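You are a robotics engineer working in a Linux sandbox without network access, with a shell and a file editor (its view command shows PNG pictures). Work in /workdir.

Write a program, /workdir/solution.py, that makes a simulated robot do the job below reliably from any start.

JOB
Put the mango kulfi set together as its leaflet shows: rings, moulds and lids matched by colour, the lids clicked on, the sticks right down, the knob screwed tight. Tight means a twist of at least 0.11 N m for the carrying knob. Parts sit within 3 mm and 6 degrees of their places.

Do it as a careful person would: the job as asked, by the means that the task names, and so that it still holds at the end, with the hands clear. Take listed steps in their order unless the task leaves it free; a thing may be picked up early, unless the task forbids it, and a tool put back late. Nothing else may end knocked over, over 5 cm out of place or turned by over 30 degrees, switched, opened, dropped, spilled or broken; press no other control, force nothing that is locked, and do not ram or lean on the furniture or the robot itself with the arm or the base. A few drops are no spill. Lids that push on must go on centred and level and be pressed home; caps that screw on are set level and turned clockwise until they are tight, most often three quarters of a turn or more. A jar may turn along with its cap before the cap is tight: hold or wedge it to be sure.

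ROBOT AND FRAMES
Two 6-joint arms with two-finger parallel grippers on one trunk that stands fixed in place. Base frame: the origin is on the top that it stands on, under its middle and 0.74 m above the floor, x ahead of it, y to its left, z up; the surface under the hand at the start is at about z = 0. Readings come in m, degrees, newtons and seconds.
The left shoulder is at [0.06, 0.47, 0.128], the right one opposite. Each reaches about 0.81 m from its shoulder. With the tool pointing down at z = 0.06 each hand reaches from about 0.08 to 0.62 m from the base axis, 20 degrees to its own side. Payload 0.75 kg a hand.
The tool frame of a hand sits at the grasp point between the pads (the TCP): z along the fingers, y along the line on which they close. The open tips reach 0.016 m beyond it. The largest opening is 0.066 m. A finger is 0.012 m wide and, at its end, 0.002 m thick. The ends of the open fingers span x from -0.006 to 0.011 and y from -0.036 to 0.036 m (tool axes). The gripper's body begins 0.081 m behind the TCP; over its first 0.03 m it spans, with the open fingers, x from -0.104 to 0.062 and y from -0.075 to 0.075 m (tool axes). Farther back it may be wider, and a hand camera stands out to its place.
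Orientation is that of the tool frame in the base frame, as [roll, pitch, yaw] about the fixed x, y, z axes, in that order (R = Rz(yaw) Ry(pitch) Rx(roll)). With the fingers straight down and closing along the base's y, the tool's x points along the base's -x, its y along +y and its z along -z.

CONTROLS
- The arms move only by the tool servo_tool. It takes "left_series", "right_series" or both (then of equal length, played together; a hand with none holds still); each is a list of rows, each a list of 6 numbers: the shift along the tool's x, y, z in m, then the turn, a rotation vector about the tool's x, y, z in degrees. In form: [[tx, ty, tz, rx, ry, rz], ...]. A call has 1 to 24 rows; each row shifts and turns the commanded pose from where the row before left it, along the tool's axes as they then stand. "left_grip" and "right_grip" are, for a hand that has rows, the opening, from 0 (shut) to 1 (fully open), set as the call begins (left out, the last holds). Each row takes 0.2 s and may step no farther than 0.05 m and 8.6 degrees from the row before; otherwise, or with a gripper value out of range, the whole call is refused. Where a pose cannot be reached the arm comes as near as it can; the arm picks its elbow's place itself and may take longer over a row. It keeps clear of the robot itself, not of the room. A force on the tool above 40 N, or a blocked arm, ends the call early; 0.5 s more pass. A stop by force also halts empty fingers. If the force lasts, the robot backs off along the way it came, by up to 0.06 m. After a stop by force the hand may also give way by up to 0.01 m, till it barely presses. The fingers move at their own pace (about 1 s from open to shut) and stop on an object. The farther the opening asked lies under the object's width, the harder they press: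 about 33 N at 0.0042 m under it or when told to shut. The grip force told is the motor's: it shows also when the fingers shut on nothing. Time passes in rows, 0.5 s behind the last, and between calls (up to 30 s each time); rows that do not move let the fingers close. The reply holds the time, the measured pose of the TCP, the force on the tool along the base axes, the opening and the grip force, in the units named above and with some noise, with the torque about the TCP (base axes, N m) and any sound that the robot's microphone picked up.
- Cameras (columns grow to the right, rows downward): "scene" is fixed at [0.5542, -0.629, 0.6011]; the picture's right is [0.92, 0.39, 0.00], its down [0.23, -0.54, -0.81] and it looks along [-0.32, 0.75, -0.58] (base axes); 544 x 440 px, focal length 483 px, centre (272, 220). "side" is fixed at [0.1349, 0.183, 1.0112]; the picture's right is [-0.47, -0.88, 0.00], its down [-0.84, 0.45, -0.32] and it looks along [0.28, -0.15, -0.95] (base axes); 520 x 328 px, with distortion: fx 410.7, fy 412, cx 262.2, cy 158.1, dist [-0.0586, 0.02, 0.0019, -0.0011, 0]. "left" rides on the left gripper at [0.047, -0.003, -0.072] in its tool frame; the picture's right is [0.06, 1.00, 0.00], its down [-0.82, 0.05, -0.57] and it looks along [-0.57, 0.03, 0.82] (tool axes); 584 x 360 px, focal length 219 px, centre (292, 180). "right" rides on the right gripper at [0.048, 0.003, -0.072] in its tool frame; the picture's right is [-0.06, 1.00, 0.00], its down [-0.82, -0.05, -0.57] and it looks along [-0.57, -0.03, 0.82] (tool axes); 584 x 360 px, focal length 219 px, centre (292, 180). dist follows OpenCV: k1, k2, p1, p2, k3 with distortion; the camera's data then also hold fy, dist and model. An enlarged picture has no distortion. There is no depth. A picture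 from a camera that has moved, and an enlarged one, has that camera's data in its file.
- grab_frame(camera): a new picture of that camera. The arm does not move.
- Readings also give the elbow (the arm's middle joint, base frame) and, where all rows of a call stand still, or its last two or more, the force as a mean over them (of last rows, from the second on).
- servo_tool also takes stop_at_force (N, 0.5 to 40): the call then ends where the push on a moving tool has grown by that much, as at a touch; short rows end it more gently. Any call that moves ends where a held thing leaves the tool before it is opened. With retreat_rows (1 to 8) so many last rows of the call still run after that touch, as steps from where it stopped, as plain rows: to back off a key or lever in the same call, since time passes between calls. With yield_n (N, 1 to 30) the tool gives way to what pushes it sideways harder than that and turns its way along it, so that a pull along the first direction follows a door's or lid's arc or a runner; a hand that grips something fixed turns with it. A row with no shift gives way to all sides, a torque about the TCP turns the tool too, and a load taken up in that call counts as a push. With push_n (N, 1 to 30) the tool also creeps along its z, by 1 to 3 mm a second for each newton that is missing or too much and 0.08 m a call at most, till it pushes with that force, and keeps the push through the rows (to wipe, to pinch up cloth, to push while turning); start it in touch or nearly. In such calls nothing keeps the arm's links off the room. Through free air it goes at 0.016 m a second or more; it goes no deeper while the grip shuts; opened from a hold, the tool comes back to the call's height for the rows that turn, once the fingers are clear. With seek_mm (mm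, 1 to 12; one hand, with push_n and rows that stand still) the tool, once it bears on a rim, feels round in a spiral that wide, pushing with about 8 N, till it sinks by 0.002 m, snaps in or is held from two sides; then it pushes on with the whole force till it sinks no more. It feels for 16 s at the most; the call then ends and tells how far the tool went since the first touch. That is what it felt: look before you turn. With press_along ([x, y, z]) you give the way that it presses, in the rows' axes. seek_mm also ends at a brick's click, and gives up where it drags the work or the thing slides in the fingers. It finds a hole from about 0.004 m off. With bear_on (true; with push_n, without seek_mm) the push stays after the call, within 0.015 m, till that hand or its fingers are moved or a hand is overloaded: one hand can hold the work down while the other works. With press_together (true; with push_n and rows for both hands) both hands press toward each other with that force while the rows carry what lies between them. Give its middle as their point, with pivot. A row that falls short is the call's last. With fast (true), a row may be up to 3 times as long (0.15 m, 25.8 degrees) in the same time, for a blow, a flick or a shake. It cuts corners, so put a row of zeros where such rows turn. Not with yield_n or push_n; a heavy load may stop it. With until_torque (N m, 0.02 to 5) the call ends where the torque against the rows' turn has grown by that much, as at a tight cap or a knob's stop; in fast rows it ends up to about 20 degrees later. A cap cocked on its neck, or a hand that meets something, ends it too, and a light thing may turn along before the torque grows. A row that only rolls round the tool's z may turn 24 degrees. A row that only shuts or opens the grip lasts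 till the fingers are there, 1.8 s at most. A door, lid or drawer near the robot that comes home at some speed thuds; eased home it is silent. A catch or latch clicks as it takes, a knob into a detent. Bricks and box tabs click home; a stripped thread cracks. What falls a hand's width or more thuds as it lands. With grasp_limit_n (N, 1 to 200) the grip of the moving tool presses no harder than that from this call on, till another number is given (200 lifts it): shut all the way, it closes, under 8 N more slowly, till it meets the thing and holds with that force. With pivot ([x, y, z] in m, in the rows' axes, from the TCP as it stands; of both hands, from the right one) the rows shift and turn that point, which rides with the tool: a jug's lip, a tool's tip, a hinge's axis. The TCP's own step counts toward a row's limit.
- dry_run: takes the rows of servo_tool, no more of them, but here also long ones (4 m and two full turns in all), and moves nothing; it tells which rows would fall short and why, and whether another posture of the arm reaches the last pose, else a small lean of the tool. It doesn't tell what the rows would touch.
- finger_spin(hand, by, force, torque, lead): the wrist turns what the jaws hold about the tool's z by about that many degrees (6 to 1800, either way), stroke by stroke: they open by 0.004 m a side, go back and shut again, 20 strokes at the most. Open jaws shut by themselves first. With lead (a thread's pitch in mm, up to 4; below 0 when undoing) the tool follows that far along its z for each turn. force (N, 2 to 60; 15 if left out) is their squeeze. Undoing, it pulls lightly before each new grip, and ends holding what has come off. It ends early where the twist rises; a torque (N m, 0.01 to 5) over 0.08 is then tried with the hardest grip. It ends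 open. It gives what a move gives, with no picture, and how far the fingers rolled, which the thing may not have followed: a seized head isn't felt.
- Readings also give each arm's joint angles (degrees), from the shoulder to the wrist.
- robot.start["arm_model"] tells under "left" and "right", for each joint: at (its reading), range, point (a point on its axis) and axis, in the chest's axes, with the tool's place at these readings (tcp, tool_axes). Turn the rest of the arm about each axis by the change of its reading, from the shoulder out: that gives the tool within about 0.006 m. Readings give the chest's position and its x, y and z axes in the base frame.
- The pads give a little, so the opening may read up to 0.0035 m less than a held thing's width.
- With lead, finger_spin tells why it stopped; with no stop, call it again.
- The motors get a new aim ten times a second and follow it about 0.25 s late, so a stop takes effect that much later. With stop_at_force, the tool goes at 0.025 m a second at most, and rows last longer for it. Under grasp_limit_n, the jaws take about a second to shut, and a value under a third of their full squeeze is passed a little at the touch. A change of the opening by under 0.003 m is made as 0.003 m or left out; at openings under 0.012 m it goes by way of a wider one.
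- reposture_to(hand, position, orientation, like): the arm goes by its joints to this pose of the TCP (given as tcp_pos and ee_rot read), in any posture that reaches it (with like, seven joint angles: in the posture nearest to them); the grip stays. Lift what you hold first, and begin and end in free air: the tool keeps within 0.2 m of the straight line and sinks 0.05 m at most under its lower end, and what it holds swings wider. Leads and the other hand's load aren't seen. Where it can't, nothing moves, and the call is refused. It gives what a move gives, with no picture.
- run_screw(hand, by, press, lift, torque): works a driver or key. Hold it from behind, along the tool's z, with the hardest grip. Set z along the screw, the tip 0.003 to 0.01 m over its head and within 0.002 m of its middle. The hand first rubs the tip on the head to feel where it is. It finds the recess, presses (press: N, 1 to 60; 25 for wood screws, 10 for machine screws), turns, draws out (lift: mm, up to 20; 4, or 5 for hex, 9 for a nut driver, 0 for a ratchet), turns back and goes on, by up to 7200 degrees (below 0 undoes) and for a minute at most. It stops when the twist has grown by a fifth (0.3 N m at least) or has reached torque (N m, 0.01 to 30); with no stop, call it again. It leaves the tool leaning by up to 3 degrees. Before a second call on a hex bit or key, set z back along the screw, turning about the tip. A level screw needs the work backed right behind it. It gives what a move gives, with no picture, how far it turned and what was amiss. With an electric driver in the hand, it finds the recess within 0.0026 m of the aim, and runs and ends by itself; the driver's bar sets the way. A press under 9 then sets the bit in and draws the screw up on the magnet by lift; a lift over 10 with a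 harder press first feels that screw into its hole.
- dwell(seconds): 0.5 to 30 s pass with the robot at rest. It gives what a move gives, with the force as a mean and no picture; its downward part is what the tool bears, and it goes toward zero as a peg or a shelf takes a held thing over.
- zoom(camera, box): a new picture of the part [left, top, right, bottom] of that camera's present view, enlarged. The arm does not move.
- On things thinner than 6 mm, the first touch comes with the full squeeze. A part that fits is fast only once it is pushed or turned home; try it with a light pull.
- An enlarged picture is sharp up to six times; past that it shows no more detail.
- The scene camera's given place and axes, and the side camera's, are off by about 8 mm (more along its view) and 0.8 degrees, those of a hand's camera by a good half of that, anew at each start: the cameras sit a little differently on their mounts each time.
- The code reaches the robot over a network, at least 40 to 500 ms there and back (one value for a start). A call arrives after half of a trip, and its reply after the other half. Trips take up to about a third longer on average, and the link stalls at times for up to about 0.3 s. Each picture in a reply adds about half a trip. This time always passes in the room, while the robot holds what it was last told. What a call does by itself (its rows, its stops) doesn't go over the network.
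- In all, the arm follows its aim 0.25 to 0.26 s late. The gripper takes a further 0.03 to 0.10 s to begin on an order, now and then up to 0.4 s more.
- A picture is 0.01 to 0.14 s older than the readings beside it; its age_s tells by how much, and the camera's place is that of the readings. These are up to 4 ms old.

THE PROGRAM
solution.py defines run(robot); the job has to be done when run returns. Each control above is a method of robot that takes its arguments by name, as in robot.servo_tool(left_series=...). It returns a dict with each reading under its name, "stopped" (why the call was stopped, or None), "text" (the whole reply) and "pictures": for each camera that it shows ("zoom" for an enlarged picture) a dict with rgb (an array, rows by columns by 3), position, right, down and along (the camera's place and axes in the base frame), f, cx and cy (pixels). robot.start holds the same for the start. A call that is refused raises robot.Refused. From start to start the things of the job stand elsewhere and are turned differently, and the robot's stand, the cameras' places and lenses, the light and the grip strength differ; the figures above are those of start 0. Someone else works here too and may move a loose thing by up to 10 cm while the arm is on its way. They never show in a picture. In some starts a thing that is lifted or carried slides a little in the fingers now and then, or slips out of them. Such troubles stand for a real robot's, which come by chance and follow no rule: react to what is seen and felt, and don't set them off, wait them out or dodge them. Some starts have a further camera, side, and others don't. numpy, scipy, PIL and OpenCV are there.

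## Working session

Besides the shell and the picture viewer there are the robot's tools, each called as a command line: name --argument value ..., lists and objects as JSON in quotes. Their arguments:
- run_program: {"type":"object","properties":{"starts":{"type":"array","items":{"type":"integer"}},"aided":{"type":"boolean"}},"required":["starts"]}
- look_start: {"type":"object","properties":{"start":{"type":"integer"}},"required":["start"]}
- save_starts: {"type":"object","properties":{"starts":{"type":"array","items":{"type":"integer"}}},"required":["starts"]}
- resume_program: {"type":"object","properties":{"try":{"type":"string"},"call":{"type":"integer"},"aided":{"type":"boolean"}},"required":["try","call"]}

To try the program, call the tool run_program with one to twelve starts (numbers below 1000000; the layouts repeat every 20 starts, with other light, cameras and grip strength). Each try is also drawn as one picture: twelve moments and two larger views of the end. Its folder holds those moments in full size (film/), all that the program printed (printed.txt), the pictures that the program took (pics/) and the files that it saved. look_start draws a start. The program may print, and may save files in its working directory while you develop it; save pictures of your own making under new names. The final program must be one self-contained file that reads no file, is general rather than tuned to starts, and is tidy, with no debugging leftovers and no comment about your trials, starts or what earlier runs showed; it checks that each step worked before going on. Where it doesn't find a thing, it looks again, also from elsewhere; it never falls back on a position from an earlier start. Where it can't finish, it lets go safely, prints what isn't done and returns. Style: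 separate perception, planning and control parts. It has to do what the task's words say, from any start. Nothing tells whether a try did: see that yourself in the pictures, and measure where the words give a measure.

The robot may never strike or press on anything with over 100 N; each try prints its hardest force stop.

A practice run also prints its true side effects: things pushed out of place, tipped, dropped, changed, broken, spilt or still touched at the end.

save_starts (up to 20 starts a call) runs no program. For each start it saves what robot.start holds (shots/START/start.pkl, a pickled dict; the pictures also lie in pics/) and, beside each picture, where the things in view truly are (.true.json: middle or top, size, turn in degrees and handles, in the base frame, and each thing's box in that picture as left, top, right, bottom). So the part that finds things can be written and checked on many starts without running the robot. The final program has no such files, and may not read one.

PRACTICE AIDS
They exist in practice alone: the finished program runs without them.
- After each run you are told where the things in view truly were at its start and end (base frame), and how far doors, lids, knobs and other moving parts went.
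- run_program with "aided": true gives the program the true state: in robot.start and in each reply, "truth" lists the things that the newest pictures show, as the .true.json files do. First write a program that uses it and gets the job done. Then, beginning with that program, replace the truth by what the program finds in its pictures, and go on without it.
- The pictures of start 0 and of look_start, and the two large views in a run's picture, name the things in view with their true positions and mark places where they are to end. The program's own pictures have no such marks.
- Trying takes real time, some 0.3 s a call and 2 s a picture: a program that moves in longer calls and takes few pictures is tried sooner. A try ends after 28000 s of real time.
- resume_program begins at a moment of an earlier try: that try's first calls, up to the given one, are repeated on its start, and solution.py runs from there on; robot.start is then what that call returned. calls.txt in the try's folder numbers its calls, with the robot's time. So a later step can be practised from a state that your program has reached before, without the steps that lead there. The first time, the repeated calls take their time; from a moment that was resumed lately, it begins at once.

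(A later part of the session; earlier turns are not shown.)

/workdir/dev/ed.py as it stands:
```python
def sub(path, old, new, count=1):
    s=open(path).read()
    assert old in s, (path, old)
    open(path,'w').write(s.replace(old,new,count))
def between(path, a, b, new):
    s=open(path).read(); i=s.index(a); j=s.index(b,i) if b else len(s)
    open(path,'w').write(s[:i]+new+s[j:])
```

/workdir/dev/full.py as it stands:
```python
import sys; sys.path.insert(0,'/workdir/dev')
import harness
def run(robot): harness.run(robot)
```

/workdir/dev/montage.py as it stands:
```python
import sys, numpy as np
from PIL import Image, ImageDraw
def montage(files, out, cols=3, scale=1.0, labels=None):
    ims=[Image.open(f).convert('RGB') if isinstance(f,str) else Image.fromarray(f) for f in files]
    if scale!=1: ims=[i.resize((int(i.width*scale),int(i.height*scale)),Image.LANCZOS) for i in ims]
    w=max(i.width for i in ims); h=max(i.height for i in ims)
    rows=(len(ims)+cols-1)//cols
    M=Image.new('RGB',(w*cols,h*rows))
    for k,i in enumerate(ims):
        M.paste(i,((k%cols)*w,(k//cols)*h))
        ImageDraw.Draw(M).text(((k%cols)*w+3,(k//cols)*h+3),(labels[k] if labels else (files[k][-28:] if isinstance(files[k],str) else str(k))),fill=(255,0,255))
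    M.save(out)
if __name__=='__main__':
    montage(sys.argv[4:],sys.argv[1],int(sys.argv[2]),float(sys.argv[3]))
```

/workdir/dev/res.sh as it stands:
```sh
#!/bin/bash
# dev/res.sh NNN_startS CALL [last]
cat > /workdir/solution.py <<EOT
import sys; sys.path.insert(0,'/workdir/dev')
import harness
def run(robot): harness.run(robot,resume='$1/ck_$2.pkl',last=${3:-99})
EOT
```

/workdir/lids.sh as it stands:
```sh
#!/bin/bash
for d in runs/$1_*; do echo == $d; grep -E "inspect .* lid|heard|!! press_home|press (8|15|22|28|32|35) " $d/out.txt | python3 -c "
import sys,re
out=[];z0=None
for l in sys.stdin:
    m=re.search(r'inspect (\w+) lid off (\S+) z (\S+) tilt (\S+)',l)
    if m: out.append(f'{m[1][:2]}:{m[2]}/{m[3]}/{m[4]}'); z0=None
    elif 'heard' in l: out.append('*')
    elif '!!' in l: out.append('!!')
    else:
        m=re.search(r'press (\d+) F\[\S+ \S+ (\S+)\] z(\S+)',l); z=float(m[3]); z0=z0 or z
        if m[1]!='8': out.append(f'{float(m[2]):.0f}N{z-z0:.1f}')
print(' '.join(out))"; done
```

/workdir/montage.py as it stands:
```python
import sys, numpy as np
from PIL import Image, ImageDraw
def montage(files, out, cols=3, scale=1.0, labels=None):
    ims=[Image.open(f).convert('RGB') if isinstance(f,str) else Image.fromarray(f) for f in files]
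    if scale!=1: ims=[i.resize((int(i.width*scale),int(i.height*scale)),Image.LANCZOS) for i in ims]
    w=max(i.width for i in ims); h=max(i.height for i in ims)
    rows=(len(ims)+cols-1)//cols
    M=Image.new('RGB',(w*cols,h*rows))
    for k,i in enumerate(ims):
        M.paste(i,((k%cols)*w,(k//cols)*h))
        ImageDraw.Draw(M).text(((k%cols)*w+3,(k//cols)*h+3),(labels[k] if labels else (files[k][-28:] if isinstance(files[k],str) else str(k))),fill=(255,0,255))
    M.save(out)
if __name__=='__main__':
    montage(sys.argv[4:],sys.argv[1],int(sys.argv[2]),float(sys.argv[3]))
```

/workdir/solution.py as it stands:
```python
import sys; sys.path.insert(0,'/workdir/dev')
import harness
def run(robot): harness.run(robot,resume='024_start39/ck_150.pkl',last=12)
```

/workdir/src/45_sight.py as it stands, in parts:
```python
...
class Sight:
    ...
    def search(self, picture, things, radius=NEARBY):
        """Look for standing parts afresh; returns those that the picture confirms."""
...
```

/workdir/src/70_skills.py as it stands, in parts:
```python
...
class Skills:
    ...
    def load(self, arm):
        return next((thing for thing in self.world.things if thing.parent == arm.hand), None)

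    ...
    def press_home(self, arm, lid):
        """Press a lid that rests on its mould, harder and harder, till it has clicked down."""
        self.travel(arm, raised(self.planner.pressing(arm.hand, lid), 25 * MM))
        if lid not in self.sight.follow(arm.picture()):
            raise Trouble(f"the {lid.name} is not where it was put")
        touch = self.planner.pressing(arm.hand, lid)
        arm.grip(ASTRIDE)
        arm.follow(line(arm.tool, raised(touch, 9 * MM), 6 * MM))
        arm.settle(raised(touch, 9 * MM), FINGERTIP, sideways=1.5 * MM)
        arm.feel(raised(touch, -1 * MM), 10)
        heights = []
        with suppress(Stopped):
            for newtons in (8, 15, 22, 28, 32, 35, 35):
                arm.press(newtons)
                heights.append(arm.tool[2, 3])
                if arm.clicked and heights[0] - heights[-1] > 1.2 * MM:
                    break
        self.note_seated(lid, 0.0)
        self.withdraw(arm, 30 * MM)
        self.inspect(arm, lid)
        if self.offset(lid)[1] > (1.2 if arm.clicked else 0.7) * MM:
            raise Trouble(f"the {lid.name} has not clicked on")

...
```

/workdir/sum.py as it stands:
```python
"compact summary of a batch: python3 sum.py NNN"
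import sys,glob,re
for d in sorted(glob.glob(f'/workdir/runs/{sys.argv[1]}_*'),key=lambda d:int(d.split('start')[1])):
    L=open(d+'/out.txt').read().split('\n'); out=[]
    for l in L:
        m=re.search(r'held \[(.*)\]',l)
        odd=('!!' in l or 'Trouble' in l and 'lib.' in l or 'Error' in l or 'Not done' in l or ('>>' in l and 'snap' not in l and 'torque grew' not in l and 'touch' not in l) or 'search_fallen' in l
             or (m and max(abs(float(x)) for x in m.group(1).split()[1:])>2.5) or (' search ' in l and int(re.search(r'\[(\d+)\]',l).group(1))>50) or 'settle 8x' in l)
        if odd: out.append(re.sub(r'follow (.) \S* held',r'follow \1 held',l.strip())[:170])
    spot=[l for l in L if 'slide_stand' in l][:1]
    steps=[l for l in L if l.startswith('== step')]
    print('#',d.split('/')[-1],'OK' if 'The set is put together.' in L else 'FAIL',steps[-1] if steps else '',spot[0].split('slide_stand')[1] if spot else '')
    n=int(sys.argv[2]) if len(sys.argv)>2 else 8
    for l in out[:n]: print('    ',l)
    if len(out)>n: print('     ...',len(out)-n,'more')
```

resume_program --try "024_start39" --call 150

```text
start 39: the program ran to its end; ended at 616 s after 199 calls; force stops 0; side effects: none; picture: runs/025_start39/film.png
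truly, at the start (base frame, m): kulfi stand middle [0.323, 0.059, 0.047], turned -72.0 degrees; red kulfi mould middle [0.447, 0.32, 0.045], turned -92.0 degrees; yellow kulfi mould middle [0.358, 0.363, 0.045], turned -92.0 degrees; green kulfi mould middle [0.45, 0.4, 0.045], turned -92.0 degrees; blue kulfi mould middle [0.444, 0.24, 0.045], turned -92.0 degrees; white kulfi mould middle [0.355, 0.283, 0.045], turned -92.0 degrees; bamboo stick middle [0.455, -0.11, 0.069], turned -90.0 degrees; bamboo stick middle [0.455, -0.155, 0.069], turned -90.0 degrees; bamboo stick middle [0.455, -0.2, 0.069], turned -90.0 degrees; bamboo stick middle [0.455, -0.245, 0.069], turned -90.0 degrees; bamboo stick middle [0.455, -0.29, 0.069], turned -90.0 degrees; red mould lid middle [0.36, -0.28, 0.015], turned -90.0 degrees; yellow mould lid middle [0.36, -0.12, 0.015], turned -90.0 degrees; green mould lid middle [0.275, -0.16, 0.015], turned -90.0 degrees; blue mould lid middle [0.36, -0.2, 0.015], turned -90.0 degrees; white mould lid middle [0.275, -0.24, 0.015], turned -90.0 degrees
truly, at the end (base frame, m): kulfi stand middle [0.201, 0.024, 0.047], turned -73.0 degrees; red kulfi mould middle [0.148, 0.009, 0.055], turned -150.0 degrees; yellow kulfi mould middle [0.2, -0.031, 0.055], turned -145.0 degrees; green kulfi mould middle [0.253, 0.006, 0.055], turned -149.0 degrees; blue kulfi mould middle [0.235, 0.07, 0.055], turned -127.0 degrees; white kulfi mould middle [0.169, 0.07, 0.055], turned -133.0 degrees; bamboo stick middle [0.455, -0.11, 0.069], turned -90.0 degrees; bamboo stick middle [0.455, -0.155, 0.069], turned -90.0 degrees; bamboo stick middle [0.455, -0.2, 0.069], turned -90.0 degrees; bamboo stick middle [0.455, -0.245, 0.069], turned -90.0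 degrees; bamboo stick middle [0.455, -0.29, 0.069], turned -90.0 degrees; red mould lid middle [0.148, 0.009, 0.095], turned 2.0 degrees; yellow mould lid middle [0.2, -0.031, 0.095], turned -9.0 degrees; green mould lid middle [0.253, 0.006, 0.095], turned -78.0 degrees; blue mould lid middle [0.235, 0.07, 0.095], turned -118.0 degrees; white mould lid middle [0.169, 0.07, 0.095], turned -88.0 degrees
```

```bash
cd /workdir; ./lids.sh 025; python3 sum.py 025
```

```text
== runs/025_start39
bl:0.4/1.8/1.1 12N-0.4 * 19N-1.7 bl:0.1/0.2/0.6 wh:1.6/2.1/0.8 15N-0.1 15N-0.2 * 24N-0.9 32N-1.0 29N-1.0 29N-1.0 wh:0.4/0.8/1.0 gr:1.0/1.5/1.0 13N-0.5 * 17N-1.4 gr:0.1/0.0/0.8 re:0.6/1.7/0.8 14N-0.3 * 15N-1.1 22N-1.1 32N-1.1 36N-1.1 33N-1.2 re:0.7/-0.0/0.6 ye:0.4/1.7/0.3 * 14N-1.0 16N-1.1 25N-1.1 30N-1.1 32N-1.1 35N-1.1 ye:0.4/0.3/0.1
# 025_start39 FAIL == step 12 done at call 349, 73s 
```

```bash
cd /workdir; python3 - <<'EOF'
import sys; sys.path.insert(0,'dev')
from ed import *
P='src/70_skills.py'
sub(P,'heights[0] - heights[-1] > 1.2 * MM','heights[0] - heights[-1] > 0.9 * MM')
sub(P,'(1.2 if arm.clicked else 0.7) * MM','(1.4 if arm.clicked else 0.7) * MM')
EOF
cp dev/full.py solution.py
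```

```text
(no output)
```

run_program --starts '[53,56,41,42,43,44,54]'

```text
start 53: the program ran to its end; ended at 1002 s after 580 calls; force stops 0; side effects: none; picture: runs/026_start53/film.png
truly, at the start (base frame, m): kulfi stand middle [0.375, 0.006, 0.047], turned -91.0 degrees; red kulfi mould middle [0.448, 0.276, 0.045], turned -92.0 degrees; yellow kulfi mould middle [0.359, 0.319, 0.045], turned -92.0 degrees; green kulfi mould middle [0.45, 0.356, 0.045], turned -92.0 degrees; blue kulfi mould middle [0.446, 0.196, 0.045], turned -92.0 degrees; white kulfi mould middle [0.357, 0.239, 0.045], turned -92.0 degrees; bamboo stick middle [0.433, -0.156, 0.069], turned -84.0 degrees; bamboo stick middle [0.438, -0.201, 0.069], turned -83.0 degrees; bamboo stick middle [0.443, -0.246, 0.069], turned -84.0 degrees; bamboo stick middle [0.448, -0.29, 0.069], turned -83.0 degrees; bamboo stick middle [0.453, -0.335, 0.069], turned -84.0 degrees; red mould lid middle [0.358, -0.336, 0.015], turned -84.0 degrees; yellow mould lid middle [0.34, -0.177, 0.015], turned -84.0 degrees; green mould lid middle [0.26, -0.226, 0.015], turned -84.0 degrees; blue mould lid middle [0.349, -0.256, 0.015], turned -84.0 degrees; white mould lid middle [0.269, -0.306, 0.015], turned -84.0 degrees
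truly, at the end (base frame, m): kulfi stand middle [0.183, 0.013, 0.047], turned -73.0 degrees; red kulfi mould middle [0.129, -0.002, 0.055], turned -150.0 degrees; yellow kulfi mould middle [0.182, -0.042, 0.055], turned -145.0 degrees; green kulfi mould middle [0.235, -0.005, 0.055], turned -144.0 degrees; blue kulfi mould middle [0.217, 0.059, 0.055], turned -126.0 degrees; white kulfi mould middle [0.151, 0.06, 0.055], turned -134.0 degrees; bamboo stick middle [0.216, 0.058, 0.083], turned -29.0 degrees; bamboo stick middle [0.152, 0.061, 0.083], turned -36.0 degrees; bamboo stick middle [0.235, -0.005, 0.083], turned -47.0 degrees; bamboo stick middle [0.13, -0.001, 0.083], turned -20.0 degrees; bamboo stick middle [0.182, -0.042, 0.083], turned -44.0 degrees; red mould lid middle [0.129, -0.002, 0.095], turned 21.0 degrees; yellow mould lid middle [0.182, -0.042, 0.095], turned 2.0 degrees; green mould lid middle [0.235, -0.005, 0.095], turned -66.0 degrees; blue mould lid middle [0.217, 0.059, 0.095], turned -122.0 degrees; white mould lid middle [0.151, 0.06, 0.095], turned -75.0 degrees

start 56: the program ran to its end; ended at 1119 s after 593 calls; force stops 0; side effects: none; picture: runs/026_start56/film.png
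truly, at the start (base frame, m): kulfi stand middle [0.395, 0.001, 0.047], turned -75.0 degrees; red kulfi mould middle [0.426, 0.268, 0.045], turned -95.0 degrees; yellow kulfi mould middle [0.34, 0.316, 0.045], turned -95.0 degrees; green kulfi mould middle [0.433, 0.348, 0.045], turned -95.0 degrees; blue kulfi mould middle [0.419, 0.188, 0.045], turned -95.0 degrees; white kulfi mould middle [0.333, 0.237, 0.045], turned -95.0 degrees; bamboo stick middle [0.454, -0.163, 0.069], turned -89.0 degrees; bamboo stick middle [0.455, -0.208, 0.069], turned -89.0 degrees; bamboo stick middle [0.456, -0.253, 0.069], turned -89.0 degrees; bamboo stick middle [0.457, -0.298, 0.069], turned -89.0 degrees; bamboo stick middle [0.458, -0.343, 0.069], turned -89.0 degrees; red mould lid middle [0.363, -0.335, 0.015], turned -89.0 degrees; yellow mould lid middle [0.359, -0.175, 0.015], turned -89.0 degrees; green mould lid middle [0.275, -0.217, 0.015], turned -89.0 degrees; blue mould lid middle [0.361, -0.255, 0.015], turned -89.0 degrees; white mould lid middle [0.277, -0.297, 0.015], turned -89.0 degrees
truly, at the end (base frame, m): kulfi stand middle [0.183, 0.013, 0.047], turned -63.0 degrees; red kulfi mould middle [0.133, -0.011, 0.055], turned -148.0 degrees; yellow kulfi mould middle [0.192, -0.041, 0.055], turned -142.0 degrees; green kulfi mould middle [0.237, 0.006, 0.055], turned -147.0 degrees; white kulfi mould middle [0.142, 0.052, 0.055], turned -131.0 degrees; bamboo stick middle [0.207, 0.062, 0.083], turned -25.0 degrees; bamboo stick middle [0.143, 0.053, 0.083], turned -32.0 degrees; bamboo stick middle [0.238, 0.005, 0.083], turned -46.0 degrees; bamboo stick middle [0.134, -0.012, 0.083], turned -35.0 degrees; bamboo stick middle [0.193, -0.041,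 0.083], turned -41.0 degrees; red mould lid middle [0.133, -0.011, 0.095], turned -3.0 degrees; yellow mould lid middle [0.192, -0.041, 0.095], turned 13.0 degrees; green mould lid middle [0.237, 0.006, 0.095], turned -72.0 degrees; blue mould lid middle [0.207, 0.063, 0.095], turned -111.0 degrees; white mould lid middle [0.142, 0.052, 0.095], turned -77.0 degrees; carrying knob middle [0.183, 0.013, 0.126], turned -141.0 degrees

start 41: the program ran to its end; ended at 1050 s after 575 calls; force stops 0; side effects: none; picture: runs/026_start41/film.png
truly, at the start (base frame, m): kulfi stand middle [0.404, 0.071, 0.047], turned 165.0 degrees; red kulfi mould middle [0.453, 0.324, 0.045], turned -91.0 degrees; yellow kulfi mould middle [0.363, 0.365, 0.045], turned -91.0 degrees; green kulfi mould middle [0.454, 0.404, 0.045], turned -91.0 degrees; blue kulfi mould middle [0.452, 0.244, 0.045], turned -91.0 degrees; white kulfi mould middle [0.362, 0.285, 0.045], turned -91.0 degrees; bamboo stick middle [0.405, -0.111, 0.069], turned -80.0 degrees; bamboo stick middle [0.413, -0.156, 0.069], turned -80.0 degrees; bamboo stick middle [0.421, -0.2, 0.069], turned -80.0 degrees; bamboo stick middle [0.429, -0.244, 0.069], turned -80.0 degrees; bamboo stick middle [0.437, -0.288, 0.069], turned -80.0 degrees; red mould lid middle [0.342, -0.295, 0.015], turned -80.0 degrees; yellow mould lid middle [0.313, -0.138, 0.015], turned -80.0 degrees; green mould lid middle [0.237, -0.193, 0.015], turned -80.0 degrees; blue mould lid middle [0.327, -0.217, 0.015], turned -80.0 degrees; white mould lid middle [0.251, -0.271, 0.015], turned -80.0 degrees
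truly, at the end (base frame, m): kulfi stand middle [0.185, 0.015, 0.047], turned 179.0 degrees; red kulfi mould middle [0.186, 0.072, 0.055], turned -140.0 degrees; yellow kulfi mould middle [0.133, 0.034, 0.055], turned -154.0 degrees; green kulfi mould middle [0.152, -0.029, 0.055], turned -154.0 degrees; blue kulfi mould middle [0.218, -0.03, 0.055], turned -136.0 degrees; white kulfi mould middle [0.239, 0.033, 0.055], turned -136.0 degrees; bamboo stick middle [0.187, 0.072, 0.083], turned -37.0 degrees; bamboo stick middle [0.239, 0.033, 0.083], turned -40.0 degrees; bamboo stick middle [0.133, 0.034, 0.083], turned -32.0 degrees; bamboo stick middle [0.219, -0.03, 0.083], turned -41.0 degrees; bamboo stick middle [0.152, -0.029, 0.083], turned -32.0 degrees; red mould lid middle [0.186, 0.072, 0.095], turned -65.0 degrees; yellow mould lid middle [0.133, 0.034, 0.095], turned -96.0 degrees; green mould lid middle [0.152, -0.029, 0.095], turned -58.0 degrees; blue mould lid middle [0.218, -0.03, 0.095], turned -70.0 degrees; white mould lid middle [0.239, 0.033, 0.095], turned -33.0 degrees

start 42: the program ran to its end; ended at 1115 s after 583 calls; force stops 0; side effects: none; picture: runs/026_start42/film.png
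truly, at the start (base frame, m): kulfi stand middle [0.398, 0.06, 0.047], turned 72.0 degrees; red kulfi mould middle [0.426, 0.311, 0.045], turned -92.0 degrees; yellow kulfi mould middle [0.337, 0.354, 0.045], turned -92.0 degrees; green kulfi mould middle [0.429, 0.391, 0.045], turned -92.0 degrees; blue kulfi mould middle [0.423, 0.231, 0.045], turned -92.0 degrees; white kulfi mould middle [0.335, 0.274, 0.045], turned -92.0 degrees; bamboo stick middle [0.444, -0.101, 0.069], turned -89.0 degrees; bamboo stick middle [0.445, -0.146, 0.069], turned -89.0 degrees; bamboo stick middle [0.446, -0.191, 0.069], turned -89.0 degrees; bamboo stick middle [0.447, -0.236, 0.069], turned -89.0 degrees; bamboo stick middle [0.448, -0.281, 0.069], turned -89.0 degrees; red mould lid middle [0.353, -0.273, 0.015], turned -89.0 degrees; yellow mould lid middle [0.349, -0.113, 0.015], turned -89.0 degrees; green mould lid middle [0.265, -0.155, 0.015], turned -89.0 degrees; blue mould lid middle [0.351, -0.193, 0.015], turned -89.0 degrees; white mould lid middle [0.267, -0.235, 0.015], turned -89.0 degrees
truly, at the end (base frame, m): kulfi stand middle [0.165, 0.015, 0.047], turned 87.0 degrees; red kulfi mould middle [0.222, 0.011, 0.055], turned -138.0 degrees; yellow kulfi mould middle [0.187, 0.068, 0.055], turned -138.0 degrees; green kulfi mould middle [0.123, 0.052, 0.055], turned -156.0 degrees; blue kulfi mould middle [0.119, -0.014, 0.055], turned -138.0 degrees; white kulfi mould middle [0.181, -0.038, 0.055], turned -138.0 degrees; bamboo stick middle [0.187, 0.068, 0.083], turned -38.0 degrees; bamboo stick middle [0.123, 0.052, 0.083], turned -29.0 degrees; bamboo stick middle [0.222, 0.01, 0.083], turned -26.0 degrees; bamboo stick middle [0.119, -0.015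, 0.083], turned -31.0 degrees; bamboo stick middle [0.181, -0.038, 0.083], turned -40.0 degrees; red mould lid middle [0.222, 0.011, 0.095], turned -34.0 degrees; yellow mould lid middle [0.187, 0.068, 0.095], turned -93.0 degrees; green mould lid middle [0.123, 0.052, 0.095], turned -72.0 degrees; blue mould lid middle [0.119, -0.014, 0.095], turned 40.0 degrees; white mould lid middle [0.181, -0.038, 0.095], turned -63.0 degrees

start 43: the program ran to its end; ended at 1046 s after 579 calls; force stops 1, the hardest at 41 N; side effects: none; picture: runs/026_start43/film.png
truly, at the start (base frame, m): kulfi stand middle [0.389, 0.072, 0.047], turned 124.0 degrees; red kulfi mould middle [0.45, 0.33, 0.045], turned -90.0 degrees; yellow kulfi mould middle [0.36, 0.37, 0.045], turned -90.0 degrees; green kulfi mould middle [0.45, 0.41, 0.045], turned -90.0 degrees; blue kulfi mould middle [0.45, 0.25, 0.045], turned -90.0 degrees; white kulfi mould middle [0.36, 0.29, 0.045], turned -90.0 degrees; bamboo stick middle [0.457, -0.108, 0.069], turned -89.0 degrees; bamboo stick middle [0.457, -0.153, 0.069], turned -89.0 degrees; bamboo stick middle [0.458, -0.198, 0.069], turned -89.0 degrees; bamboo stick middle [0.459, -0.243, 0.069], turned -89.0 degrees; bamboo stick middle [0.459, -0.288, 0.069], turned -89.0 degrees; red mould lid middle [0.364, -0.28, 0.015], turned -89.0 degrees; yellow mould lid middle [0.362, -0.12, 0.015], turned -89.0 degrees; green mould lid middle [0.277, -0.161, 0.015], turned -89.0 degrees; blue mould lid middle [0.363, -0.2, 0.015], turned -89.0 degrees; white mould lid middle [0.279, -0.241, 0.015], turned -89.0 degrees
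truly, at the end (base frame, m): kulfi stand middle [0.203, 0.02, 0.047], turned 110.0 degrees; red kulfi mould middle [0.256, 0.04, 0.055], turned -141.0 degrees; yellow kulfi mould middle [0.202, 0.077, 0.055], turned -152.0 degrees; green kulfi mould middle [0.15, 0.037, 0.055], turned -165.0 degrees; blue kulfi mould middle [0.172, -0.026, 0.055], turned -135.0 degrees; white kulfi mould middle [0.237, -0.023, 0.055], turned -134.0 degrees; bamboo stick middle [0.202, 0.077, 0.083], turned -43.0 degrees; bamboo stick middle [0.256, 0.04, 0.083], turned -50.0 degrees; bamboo stick middle [0.151, 0.037, 0.083], turned -22.0 degrees; bamboo stick middle [0.238, -0.023, 0.083], turned -49.0 degrees; bamboo stick middle [0.171, -0.026, 0.083], turned -44.0 degrees; red mould lid middle [0.256, 0.04, 0.095], turned -11.0 degrees; yellow mould lid middle [0.202, 0.077, 0.095], turned -110.0 degrees; green mould lid middle [0.15, 0.037, 0.095], turned -68.0 degrees; blue mould lid middle [0.172, -0.026, 0.095], turned -29.0 degrees; white mould lid middle [0.237, -0.023, 0.095], turned -100.0 degrees

start 44: the program ran to its end; ended at 968 s after 551 calls; force stops 0; side effects: none; picture: runs/026_start44/film.png
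truly, at the start (base frame, m): kulfi stand middle [0.381, 0.048, 0.047], turned -87.0 degrees; red kulfi mould middle [0.422, 0.347, 0.045], turned -78.0 degrees; yellow kulfi mould middle [0.326, 0.368, 0.045], turned -78.0 degrees; green kulfi mould middle [0.406, 0.425, 0.045], turned -78.0 degrees; blue kulfi mould middle [0.438, 0.268, 0.045], turned -78.0 degrees; white kulfi mould middle [0.342, 0.289, 0.045], turned -78.0 degrees; bamboo stick middle [0.424, -0.097, 0.069], turned -91.0 degrees; bamboo stick middle [0.423, -0.142, 0.069], turned -91.0 degrees; bamboo stick middle [0.423, -0.187, 0.069], turned -91.0 degrees; bamboo stick middle [0.422, -0.232, 0.069], turned -91.0 degrees; bamboo stick middle [0.421, -0.277, 0.069], turned -91.0 degrees; red mould lid middle [0.326, -0.265, 0.015], turned -91.0 degrees; yellow mould lid middle [0.329, -0.105, 0.015], turned -91.0 degrees; green mould lid middle [0.243, -0.144, 0.015], turned -91.0 degrees; blue mould lid middle [0.328, -0.185, 0.015], turned -91.0 degrees; white mould lid middle [0.242, -0.224, 0.015], turned -91.0 degrees
truly, at the end (base frame, m): kulfi stand middle [0.185, 0.035, 0.047], turned -96.0 degrees; red kulfi mould middle [0.128, 0.042, 0.055], turned -143.0 degrees; yellow kulfi mould middle [0.163, -0.015, 0.055], turned -141.0 degrees; green kulfi mould middle [0.227, -0.001, 0.055], turned -142.0 degrees; blue kulfi mould middle [0.233, 0.064, 0.055], turned -121.0 degrees; white kulfi mould middle [0.173, 0.091, 0.055], turned -128.0 degrees; bamboo stick middle [0.173, 0.09, 0.083], turned -34.0 degrees; bamboo stick middle [0.234, 0.065, 0.083], turned -40.0 degrees; bamboo stick middle [0.129, 0.042, 0.083], turned -20.0 degrees; bamboo stick middle [0.227, -0.002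, 0.083], turned -43.0 degrees; bamboo stick middle [0.162, -0.015, 0.083], turned -37.0 degrees; red mould lid middle [0.128, 0.042, 0.095], turned -18.0 degrees; yellow mould lid middle [0.163, -0.015, 0.095], turned -103.0 degrees; green mould lid middle [0.227, -0.001, 0.095], turned -81.0 degrees; blue mould lid middle [0.233, 0.064, 0.095], turned -116.0 degrees; white mould lid middle [0.173, 0.091, 0.095], turned -68.0 degrees

start 54: the program ran to its end; ended at 1033 s after 566 calls; force stops 0; side effects: none; picture: runs/026_start54/film.png
truly, at the start (base frame, m): kulfi stand middle [0.314, 0.075, 0.047], turned 157.0 degrees; red kulfi mould middle [0.45, 0.33, 0.045], turned -90.0 degrees; yellow kulfi mould middle [0.36, 0.37, 0.045], turned -90.0 degrees; green kulfi mould middle [0.45, 0.41, 0.045], turned -90.0 degrees; blue kulfi mould middle [0.45, 0.25, 0.045], turned -90.0 degrees; white kulfi mould middle [0.36, 0.29, 0.045], turned -90.0 degrees; bamboo stick middle [0.437, -0.099, 0.069], turned -85.0 degrees; bamboo stick middle [0.44, -0.144, 0.069], turned -85.0 degrees; bamboo stick middle [0.444, -0.189, 0.069], turned -85.0 degrees; bamboo stick middle [0.448, -0.234, 0.069], turned -85.0 degrees; bamboo stick middle [0.451, -0.279, 0.069], turned -85.0 degrees; red mould lid middle [0.356, -0.276, 0.015], turned -85.0 degrees; yellow mould lid middle [0.343, -0.117, 0.015], turned -85.0 degrees; green mould lid middle [0.261, -0.164, 0.015], turned -85.0 degrees; blue mould lid middle [0.349, -0.197, 0.015], turned -85.0 degrees; white mould lid middle [0.268, -0.243, 0.015], turned -85.0 degrees
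truly, at the end (base frame, m): kulfi stand middle [0.18, 0.016, 0.047], turned 155.0 degrees; red kulfi mould middle [0.203, 0.068, 0.055], turned -141.0 degrees; yellow kulfi mould middle [0.139, 0.054, 0.055], turned -154.0 degrees; green kulfi mould middle [0.131, -0.01, 0.055], turned -163.0 degrees; blue kulfi mould middle [0.191, -0.038, 0.055], turned -143.0 degrees; white kulfi mould middle [0.236, 0.01, 0.055], turned -130.0 degrees; bamboo stick middle [0.204, 0.069, 0.083], turned -41.0 degrees; bamboo stick middle [0.14, 0.054, 0.083], turned -23.0 degrees; bamboo stick middle [0.236, 0.011, 0.083], turned -48.0 degrees; bamboo stick middle [0.132, -0.01, 0.083], turned -36.0 degrees; bamboo stick middle [0.19, -0.038, 0.083], turned -45.0 degrees; red mould lid middle [0.203, 0.068, 0.095], turned -33.0 degrees; yellow mould lid middle [0.139, 0.054, 0.095], turned -119.0 degrees; green mould lid middle [0.131, -0.01, 0.095], turned -35.0 degrees; blue mould lid middle [0.191, -0.038, 0.095], turned -17.0 degrees; white mould lid middle [0.236, 0.01, 0.095], turned -52.0 degrees
```

```bash
cd /workdir; python3 sum.py 026 8
```

```text
# 026_start41 OK == step 18 done at call 572, 229s  [189.6 15.0 -0.0] 
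     [78] follow l held [0.2 -1.3 8.4 0.4 1.5 -0.1] (2s)
     [180] search r ststa (4s)
     [182] !! press_home: the red lid is not where it was put
     [291] !! lower: the blue lid cannot be made out in the fingers
     [295] follow r held [2.7 -0.7 -1.7 -1.0 15.0 0.5] (2s)
# 026_start42 OK == step 18 done at call 580, 241s  [168.8 13.1 -0.0] 
     [184] search r ststa (4s)
# 026_start43 OK == step 18 done at call 576, 225s  [198.8 20.2 -0.0] 
     [234] >> stopped in row 4 (right hand): the force on the tool passed its limit at 41 N (the readings are from after the stop); the commanded pose is now the measured one
     [234] !! press: stopped in row 4 (right hand): the force on the tool passed its limit at 41 N (the readings are from after the stop); the commanded pose is now the measur
     [360] search r ststa held [-0.1 -0.0 0.0 0.0 -0.0 -0.0] (5s)
# 026_start44 OK == step 18 done at call 548, 210s  [184.8 36.5 -0.0] 
     [464] follow l held [0.6 -0.4 -2.8 -0.0 -0.5 -0.0]
# 026_start53 OK == step 18 done at call 577, 216s  [186.7 12.5 -0.0] 
     [274] search r
     [276] search r relid
     [405] follow l held [-4.2 -3.1 3.4 1.3 -2.8 -0.5]
     [406] follow r held [3.5 2.9 -0.6 -1.5 1.9 0.6]
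     [408] >> stopped in row 7 (right hand): the force on the tool changed by as much as was asked; the commanded pose now lies on the row's line, as far along as the tool got
     [409] follow l held [5.1 -2.1 -2.1 1.0 2.9 -0.4]
     [410] follow r held [2.8 1.9 -2.9 -0.9 1.9 0.4]
     [410] !! lower: the bamboo stick does not sit right
     ... 2 more
# 026_start54 OK == step 18 done at call 563, 219s  [184.1 16.2 0.0] 
     [56] >> stopped in row 4 (left hand): the held thing left the tool; the commanded pose is now the measured one
     [56] !! aim: stopped in row 4 (left hand): the held thing left the tool; the commanded pose is now the measured one
     [149] follow l held [-5.2 0.2 0.6 -0.1 -3.9 0.1]
# 026_start56 OK == step 18 done at call 590, 234s  [183.2 13.0 -0.0] 
     [233] !! press_home: the white lid has not clicked on
     [431] follow l held [-3.7 -2.3 2.9 1.1 -2.2 -0.4]
     [432] follow r held [3.5 2.9 -0.6 -1.3 1.7 0.5]
     [508] follow l held [0.4 -0.4 -2.8 -0.2 -0.6 0.0]
```

```bash
cd /workdir
cat > span.sh <<'EOF'
#!/bin/bash
# span.sh NNN_startS from to
awk -v a=$2 -v b=$3 '{ if (match($0,/^ +\[[0-9]+\]/)) { n=substr($0,RSTART,RLENGTH); gsub(/[^0-9]/,"",n); n+=0 } if (n>=a && n<=b) print }' /workdir/runs/$1/out.txt | sed -E 's/(basti,)+/ba*,/; s/^ +//' | grep -v '^Trouble' | cut -c1-${4:-150}
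EOF
chmod +x span.sh; ./span.sh 026_start54 44 75; echo; ./span.sh 026_start41 170 200; echo; ./span.sh 026_start41 280 310; echo; ./span.sh 026_start53 400 425
python3 - <<'EOF'
import pickle
L=pickle.load(open('/workdir/runs/026_start54/log.pkl','rb'))
for n,name,k,r in L:
    if 52<=n<=60 and name=='servo_tool': print(n,len(k.get('left_series',[])),r['clock'],r['left_tcp_pos'],r['left_opening'],r['left_grasp_force'])
EOF
```

```text
[47] search l ststa 
[47] slide_stand [184.1 16.2 0.0] 
== step 2 done at call 47, 24s
[49] follow l blmou,remou 
[53] grip blue mould at [452.7 248.8 4.0] open 34.3 head -29 tilt 12 clear 16 
[56] >> stopped in row 4 (left hand): the held thing left the tool; the commanded pose is now the measured one
[56] !! aim: stopped in row 4 (left hand): the held thing left the tool; the commanded pose is now the measured one
[62] follow l ba*,bllid,blmou,grlid,relid,ststa,whlid 
== step 3 done at call 63, 20s
[66] follow l grmou,whmou,yemou 
[70] grip white mould at [362.8 289.3 4.0] open 34.7 head -31 tilt 12 clear 15 
[73] follow l ba*,bllid,blmou,grlid,relid,ststa,whlid,whmou held [-1.1 0.2 0.9 -0.3 -0.1 0.1] 
[75] settle 1x [-1.7 -1.1 -0.5]->[-0.9 0.1 1.7] 

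[171] press 8 F[-0.7 -4.4 4.8] z104.3 
[172] follow r blmou,relid,remou,ststa,whmou,yemou held [0.2 -0.0 -0.3 0.1 0.1 -0.0] 
[172] lower red lid off 0.6 z 1.5 tilt 0.1 F[-0.7 -4.4 4.8] 
[179] follow l ba*,blmou,grmou,relid,remou,ststa,whmou,yemou 
[180] search r ststa (4s)
[180] follow r blkno,relid,remou,ststa,whmou (4s)
[180] inspect red lid off 0.2 z 0.4 tilt 1.0 
[182] follow r blkno,ststa,whmou,yemou 
[182] !! press_home: the red lid is not where it was put
[188] follow r blkno,relid,ststa,whmou,yemou 
[191] follow r blkno,relid,ststa,whmou,yemou 
[195] press 8 F[0.1 2.8 11.5] z118.8 
[196] press 15 F[0.3 3.5 14.6] z118.8 
[197] >> heard: snap
[197] press 22 F[-0.2 -1.8 15.7] z117.8 

[282] grip blue lid at [332.0 -217.3 4.0] open 44.0 head 13 tilt 18 clear 16 
[285] follow r ba*,bllid,blmou,grmou,ststa,whlid,yelid held [0.7 -0.7 -0.2 -0.1 0.9 0.0] 
[288] settle 2x [-1.2 1.0 1.6]->[-0.8 0.3 0.8] 
[290] press 8 F[0.7 1.8 9.3] z111.5 
[291] follow r ba*,grmou,ststa,whlid,yelid held [-0.0 0.0 -0.0 0.0 0.0 0.0] 
[291] !! lower: the blue lid cannot be made out in the fingers
[295] follow r ba*,bllid,blmou,grmou,ststa,whlid,yelid held [2.7 -0.7 -1.7 -1.0 15.0 0.5] (2s)
[297] follow r ba*,bllid,blmou,relid,remou,ststa,whlid,whmou,yelid held [-0.1 -0.1 0.2 0.2 -0.1 -0.1] 
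[300] press 8 F[-1.0 -1.9 8.2] z104.1 
[301] follow r ba*,bllid,blmou,grmou,relid,remou,ststa,whlid,whmou,yelid held [0.0 -0.1 -0.1 0.0 0.0 -0.0] 
[301] lower blue lid off 1.1 z 1.5 tilt 0.2 F[-1.0 -1.9 8.2] 
[306] follow l ba*,bllid,grmou,relid,remou,ststa,whlid,whmou,yelid 
[307] follow r ba*,blkno,bllid,relid,ststa,whlid 
[307] inspect blue lid off 0.6 z 1.6 tilt 0.8 
[309] follow r ba*,blkno,bllid,grmou,relid,ststa,whlid,yelid 

[401] grip bamboo stick at [443.8 -245.8 4.0] open 4.6 head 15 tilt 22 clear 17 
[405] follow l ba*,blkno,bllid,blmou,grlid,grmou,relid,ststa,whlid,yelid held [-4.2 -3.1 3.4 1.3 -2.8 -0.5] 
[406] follow r ba*,bllid,blmou,grlid,ststa,whlid held [3.5 2.9 -0.6 -1.5 1.9 0.6] 
[408] >> stopped in row 7 (right hand): the force on the tool changed by as much as was asked; the commanded pose now lies on the row's line, as far a
[409] follow l ba*,blkno,bllid,blmou,grlid,grmou,relid,ststa,whlid,yelid held [5.1 -2.1 -2.1 1.0 2.9 -0.4] 
[410] follow r ba*,bllid,blmou,grlid,ststa,whlid held [2.8 1.9 -2.9 -0.9 1.9 0.4] 
[410] !! lower: the bamboo stick does not sit right
[414] follow l ba*,blkno,bllid,blmou,grlid,grmou,relid,ststa,whlid,yelid held [6.5 -0.7 -3.5 0.4 3.7 -0.2] 
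[415] follow r ba*,bllid,blmou,grlid,ststa,whlid held [0.5 0.2 0.7 -0.3 -0.1 0.1] 
[417] follow l ba*,blkno,bllid,blmou,grlid,grmou,relid,ststa,whlid,yelid held [1.9 1.0 -1.3 -0.4 1.3 0.2] 
[418] follow r ba*,bllid,blmou,grlid,ststa,whlid held [-0.3 -0.8 0.9 0.2 -0.3 -0.1] 
[420] settle 1x [-1.0 -0.2 -1.2]->[-0.5 0.0 -0.7] 
[422] follow l ba*,blkno,bllid,blmou,grlid,grmou,relid,ststa,whlid,yelid held [-0.2 0.2 0.1 -0.1 -0.1 0.0] 
[423] follow r ba*,bllid,blmou,grlid,ststa,whlid held [-0.1 -0.4 0.1 0.2 -0.0 -0.1] 
[425] press 8 F[0.5 0.4 5.3] z135.6 
[425] lower bamboo stick off 2.0 z -1.7 tilt 0.2 F[0.5 0.4 5.3] 
52 5 124.9 [0.4512, 0.2519, 0.0934] 0.0508 0.1
53 1 126.6 [0.4514, 0.252, 0.0924] 0.0343 16.5
54 7 128.7 [0.453, 0.2511, 0.13] 0.0343 16.4
55 24 134.2 [0.2073, -0.0262, 0.1959] 0.0337 15.6
56 4 136.3 [0.2016, -0.0343, 0.1763] 0.0014 0.1
57 3 137.6 [0.202, -0.0341, 0.1749] 0.0 25.5
58 1 138.7 [0.2029, -0.0336, 0.1751] 0.0139 0.1
59 7 140.8 [0.2043, -0.0318, 0.2222] 0.0139 0.2
60 1 143.3 [0.2045, -0.0308, 0.2225] 0.0656 0.0
```

```bash
cd /workdir; cat > dev/slides.py <<'EOF'
import glob,re,sys
for d in sorted(sum((glob.glob(f'/workdir/runs/{n}_*') for n in sys.argv[1:]),[])):
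    kind=None; out=[]; n=0
    for l in open(d+'/out.txt'):
        m=re.search(r'\] grip (\w+) (\w+) at',l)
        if m: kind=m[2]; first=True; n+=1
        m=re.search(r'\[(\d+)\] follow (.) .*held \[(.*?)\]',l)
        if m:
            v=[float(x) for x in m[3].split()]
            if abs(v[2])>2.5 or abs(v[4])>2.5: out.append(f'{kind[:3]}{"" if first else "+"} z{v[2]} r{v[4]}')
            first=False
        if 'left the tool' in l and '>>' in l: out.append(f'{kind} OUT')
    print(d[-11:],n,'; '.join(out))
EOF
python3 dev/slides.py 017 021 024 026
```

```text
017_start21 3 mou z0.0 r-27.5
017_start22 12 sti z11.8 r-18.9
017_start23 19 mou z3.3 r1.8; mou z3.5 r0.1; sti z3.0 r-1.2; kno z2.0 r-4.6
017_start24 29 sta z7.9 r-14.4
021_start25 17 mou z5.7 r1.1; lid z3.4 r4.5
021_start26 17 mou z3.2 r0.9
021_start27 17 knob OUT
021_start28 17 sti z17.7 r-3.2; sti+ z-3.8 r5.0; sti+ z-5.3 r5.5; sti+ z-2.9 r2.6
021_start29 17 
021_start30 17 
021_start31 17 mou z2.8 r1.0
021_start32 12 
024_start33 7 
024_start34 7 
024_start35 17 
024_start36 7 mou z2.7 r1.3; lid z0.9 r3.5
024_start37 18 sti z2.7 r-1.2
024_start38 17 
024_start39 7 
024_start40 8 
026_start41 17 mou z8.4 r1.5; lid+ z-1.7 r15.0
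026_start42 17 
026_start43 17 
026_start44 17 kno z-2.8 r-0.5
026_start53 17 sti z3.4 r-2.8; sti+ z-2.1 r2.9; sti+ z-2.9 r1.9; sti+ z-3.5 r3.7; kno z-3.0 r-0.2
026_start54 17 mould OUT; mou+ z0.6 r-3.9
026_start56 17 sti z2.9 r-2.2; kno z-2.8 r-0.6
```

```bash
cd /workdir; python3 montage.py /tmp/m.png 2 0.7 runs/026_start41/ov/{179,180,182,291}.jpg
```

```text
(no output)
```

View /tmp/m.png

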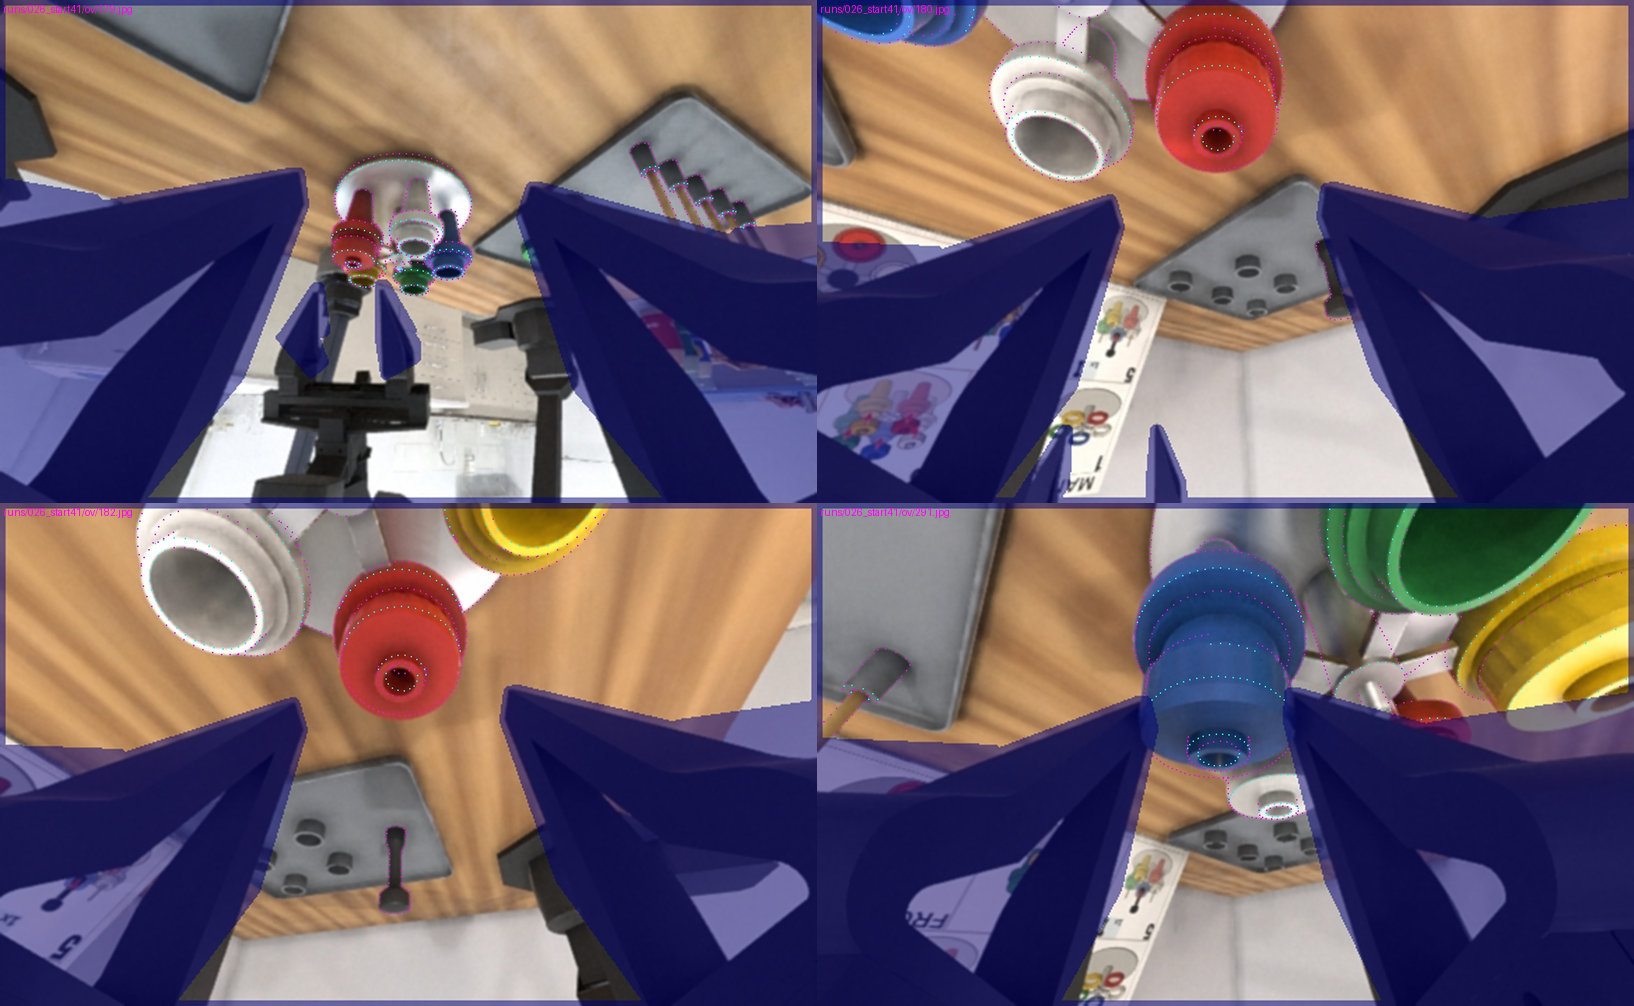

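```bash
cd /workdir; python3 - <<'EOF'
import cv2,numpy as np
ims=[]
for p in ['026_start53/ov/405','026_start56/ov/431','026_start53/ov/414']:
    im=cv2.imread(f'runs/{p}.jpg'); ims.append(cv2.resize(im[250:640,430:690],None,fx=2.2,fy=2.2,interpolation=cv2.INTER_CUBIC))
cv2.imwrite('/tmp/m.png',np.hstack(ims))
EOF
grep -l zoom runs/*/calls.txt | head -3; ls runs/005_start0/pics | grep -i zoom | head -3; f=$(ls runs/00*/pics/*zoom*.json | head -1); cat $f
```

```text
runs/002_start0/calls.txt
runs/003_start0/calls.txt
runs/005_start0/calls.txt
006_zoom.json
006_zoom.png
012_zoom.json
{"position": [0.1349, 0.183, 1.0112], "right": [-0.471, -0.8821, 0.0], "down": [-0.836, 0.4463, -0.3192], "along": [0.2816, -0.1503, -0.9477], "f": 881.0, "cx": 395.8, "cy": 344.7, "age_s": 0.035}
```

View /tmp/m.png

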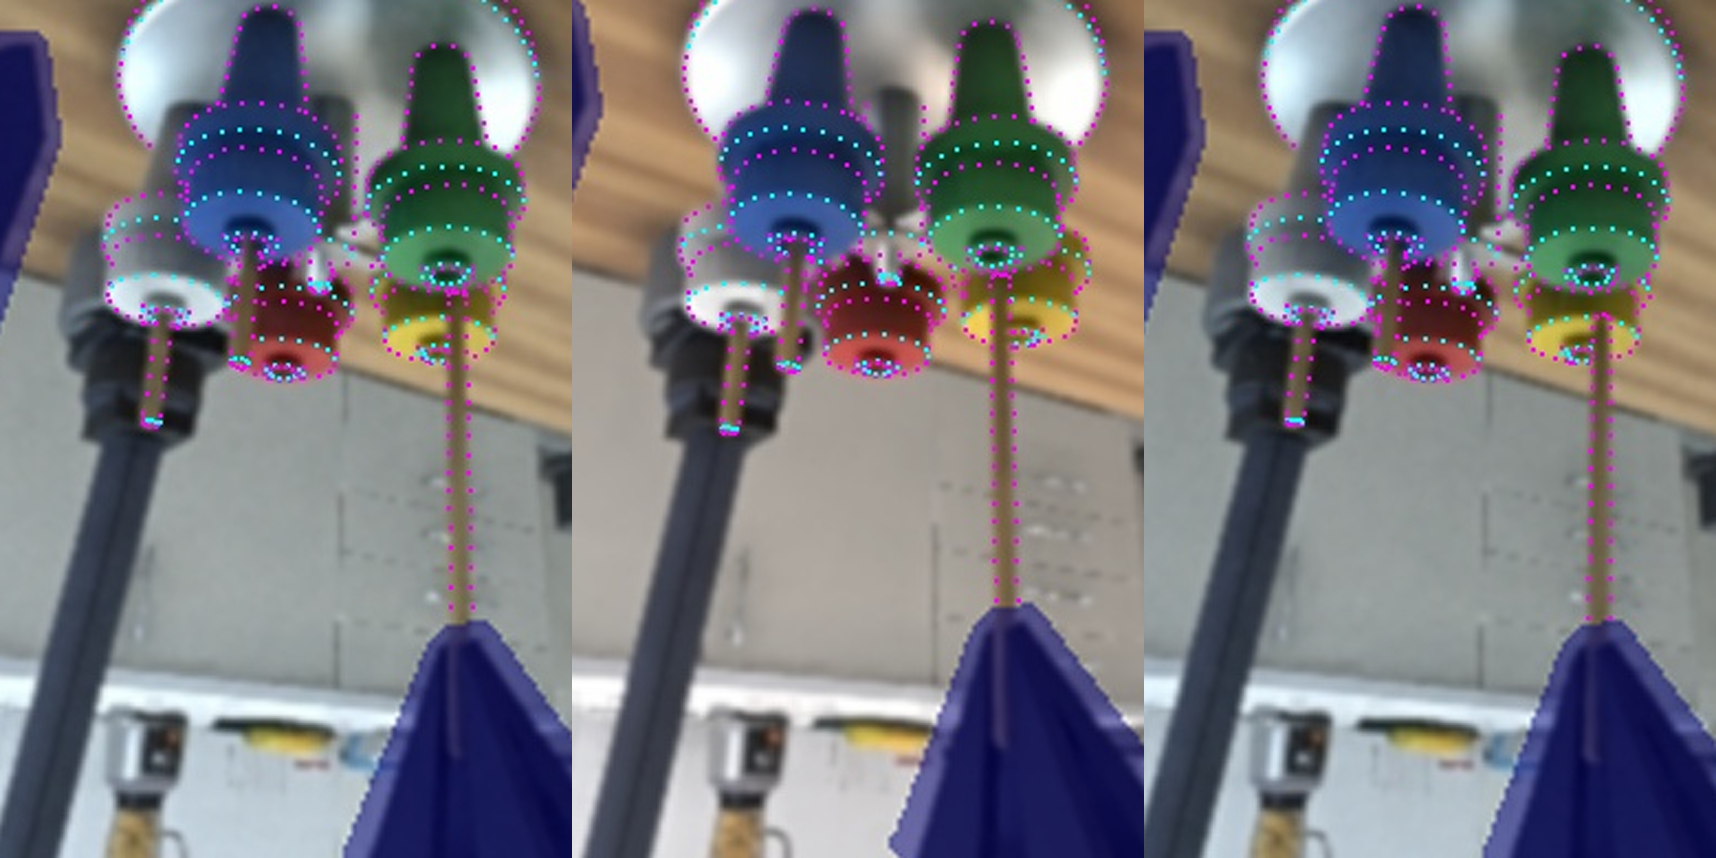

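```bash
cd /workdir; python3 - <<'EOF'
import pickle,re,glob
for d in ['026_start41','021_start25','021_start26','021_start31','024_start36','026_start54']:
    L={n:(name,k,r) for n,name,k,r in pickle.load(open(f'runs/{d}/log.pkl','rb'))}
    txt=open(f'runs/{d}/out.txt').read()
    out=[]
    for m in re.finditer(r'\[(\d+)\] grip \w+ mould.*\n((?:.*\n)*?).*\[(\d+)\] (follow l.*held \[(.*)\]|>> stopped)',txt):
        a,b=int(m[1]),int(m[3])
        out.append(' '.join(f"{L[n][2]['left_opening']*1e3:.1f}" for n in range(a,b+1) if L[n][0]=='servo_tool')+(' z'+m[5].split()[2] if m[5] else ' OUT'))
    print(d,' | '.join(out))
EOF
```

```text
026_start41 34.1 34.1 34.1 34.1 z1.0 | 34.1 34.1 34.1 33.4 z8.4 | 34.3 34.3 34.3 z1.0 | 34.1 34.1 34.1 34.1 z1.2 | 34.1 34.1 34.1 34.1 z1.0
021_start25 34.4 34.4 34.4 34.4 z1.1 | 34.0 34.0 34.0 34.0 z1.2 | 34.2 34.2 34.2 z1.0 | 34.0 34.0 33.2 33.2 z5.7 | 34.0 34.0 34.0 z1.1
021_start26 34.5 34.5 34.5 34.5 z1.4 | 34.3 34.3 34.3 34.3 z1.1 | 34.5 34.5 33.8 33.8 z3.2 | 34.5 34.5 34.5 34.5 z0.9 | 34.5 34.5 34.5 z0.8
021_start31 33.8 33.8 33.8 33.8 z0.8 | 34.5 34.3 34.3 34.3 z1.5 | 34.0 34.0 34.0 34.0 z1.1 | 34.3 34.3 34.3 34.3 z1.7 | 33.8 33.8 33.3 33.3 z2.8
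024_start36 34.3 34.3 34.3 34.3 z2.7 | 33.9 33.9 33.9 33.9 z1.0 | 33.9 33.9 33.9 33.9 z1.1 | 34.3 34.3 34.3 z0.9 | 33.9 33.9 33.9 z1.0
026_start54 34.3 34.3 33.7 1.4 OUT | 34.7 34.5 34.5 z0.9 | 34.3 34.3 34.3 34.3 z0.9 | 34.5 34.5 34.5 34.5 z0.6 | 34.5 34.5 34.5 34.5 z0.4
```

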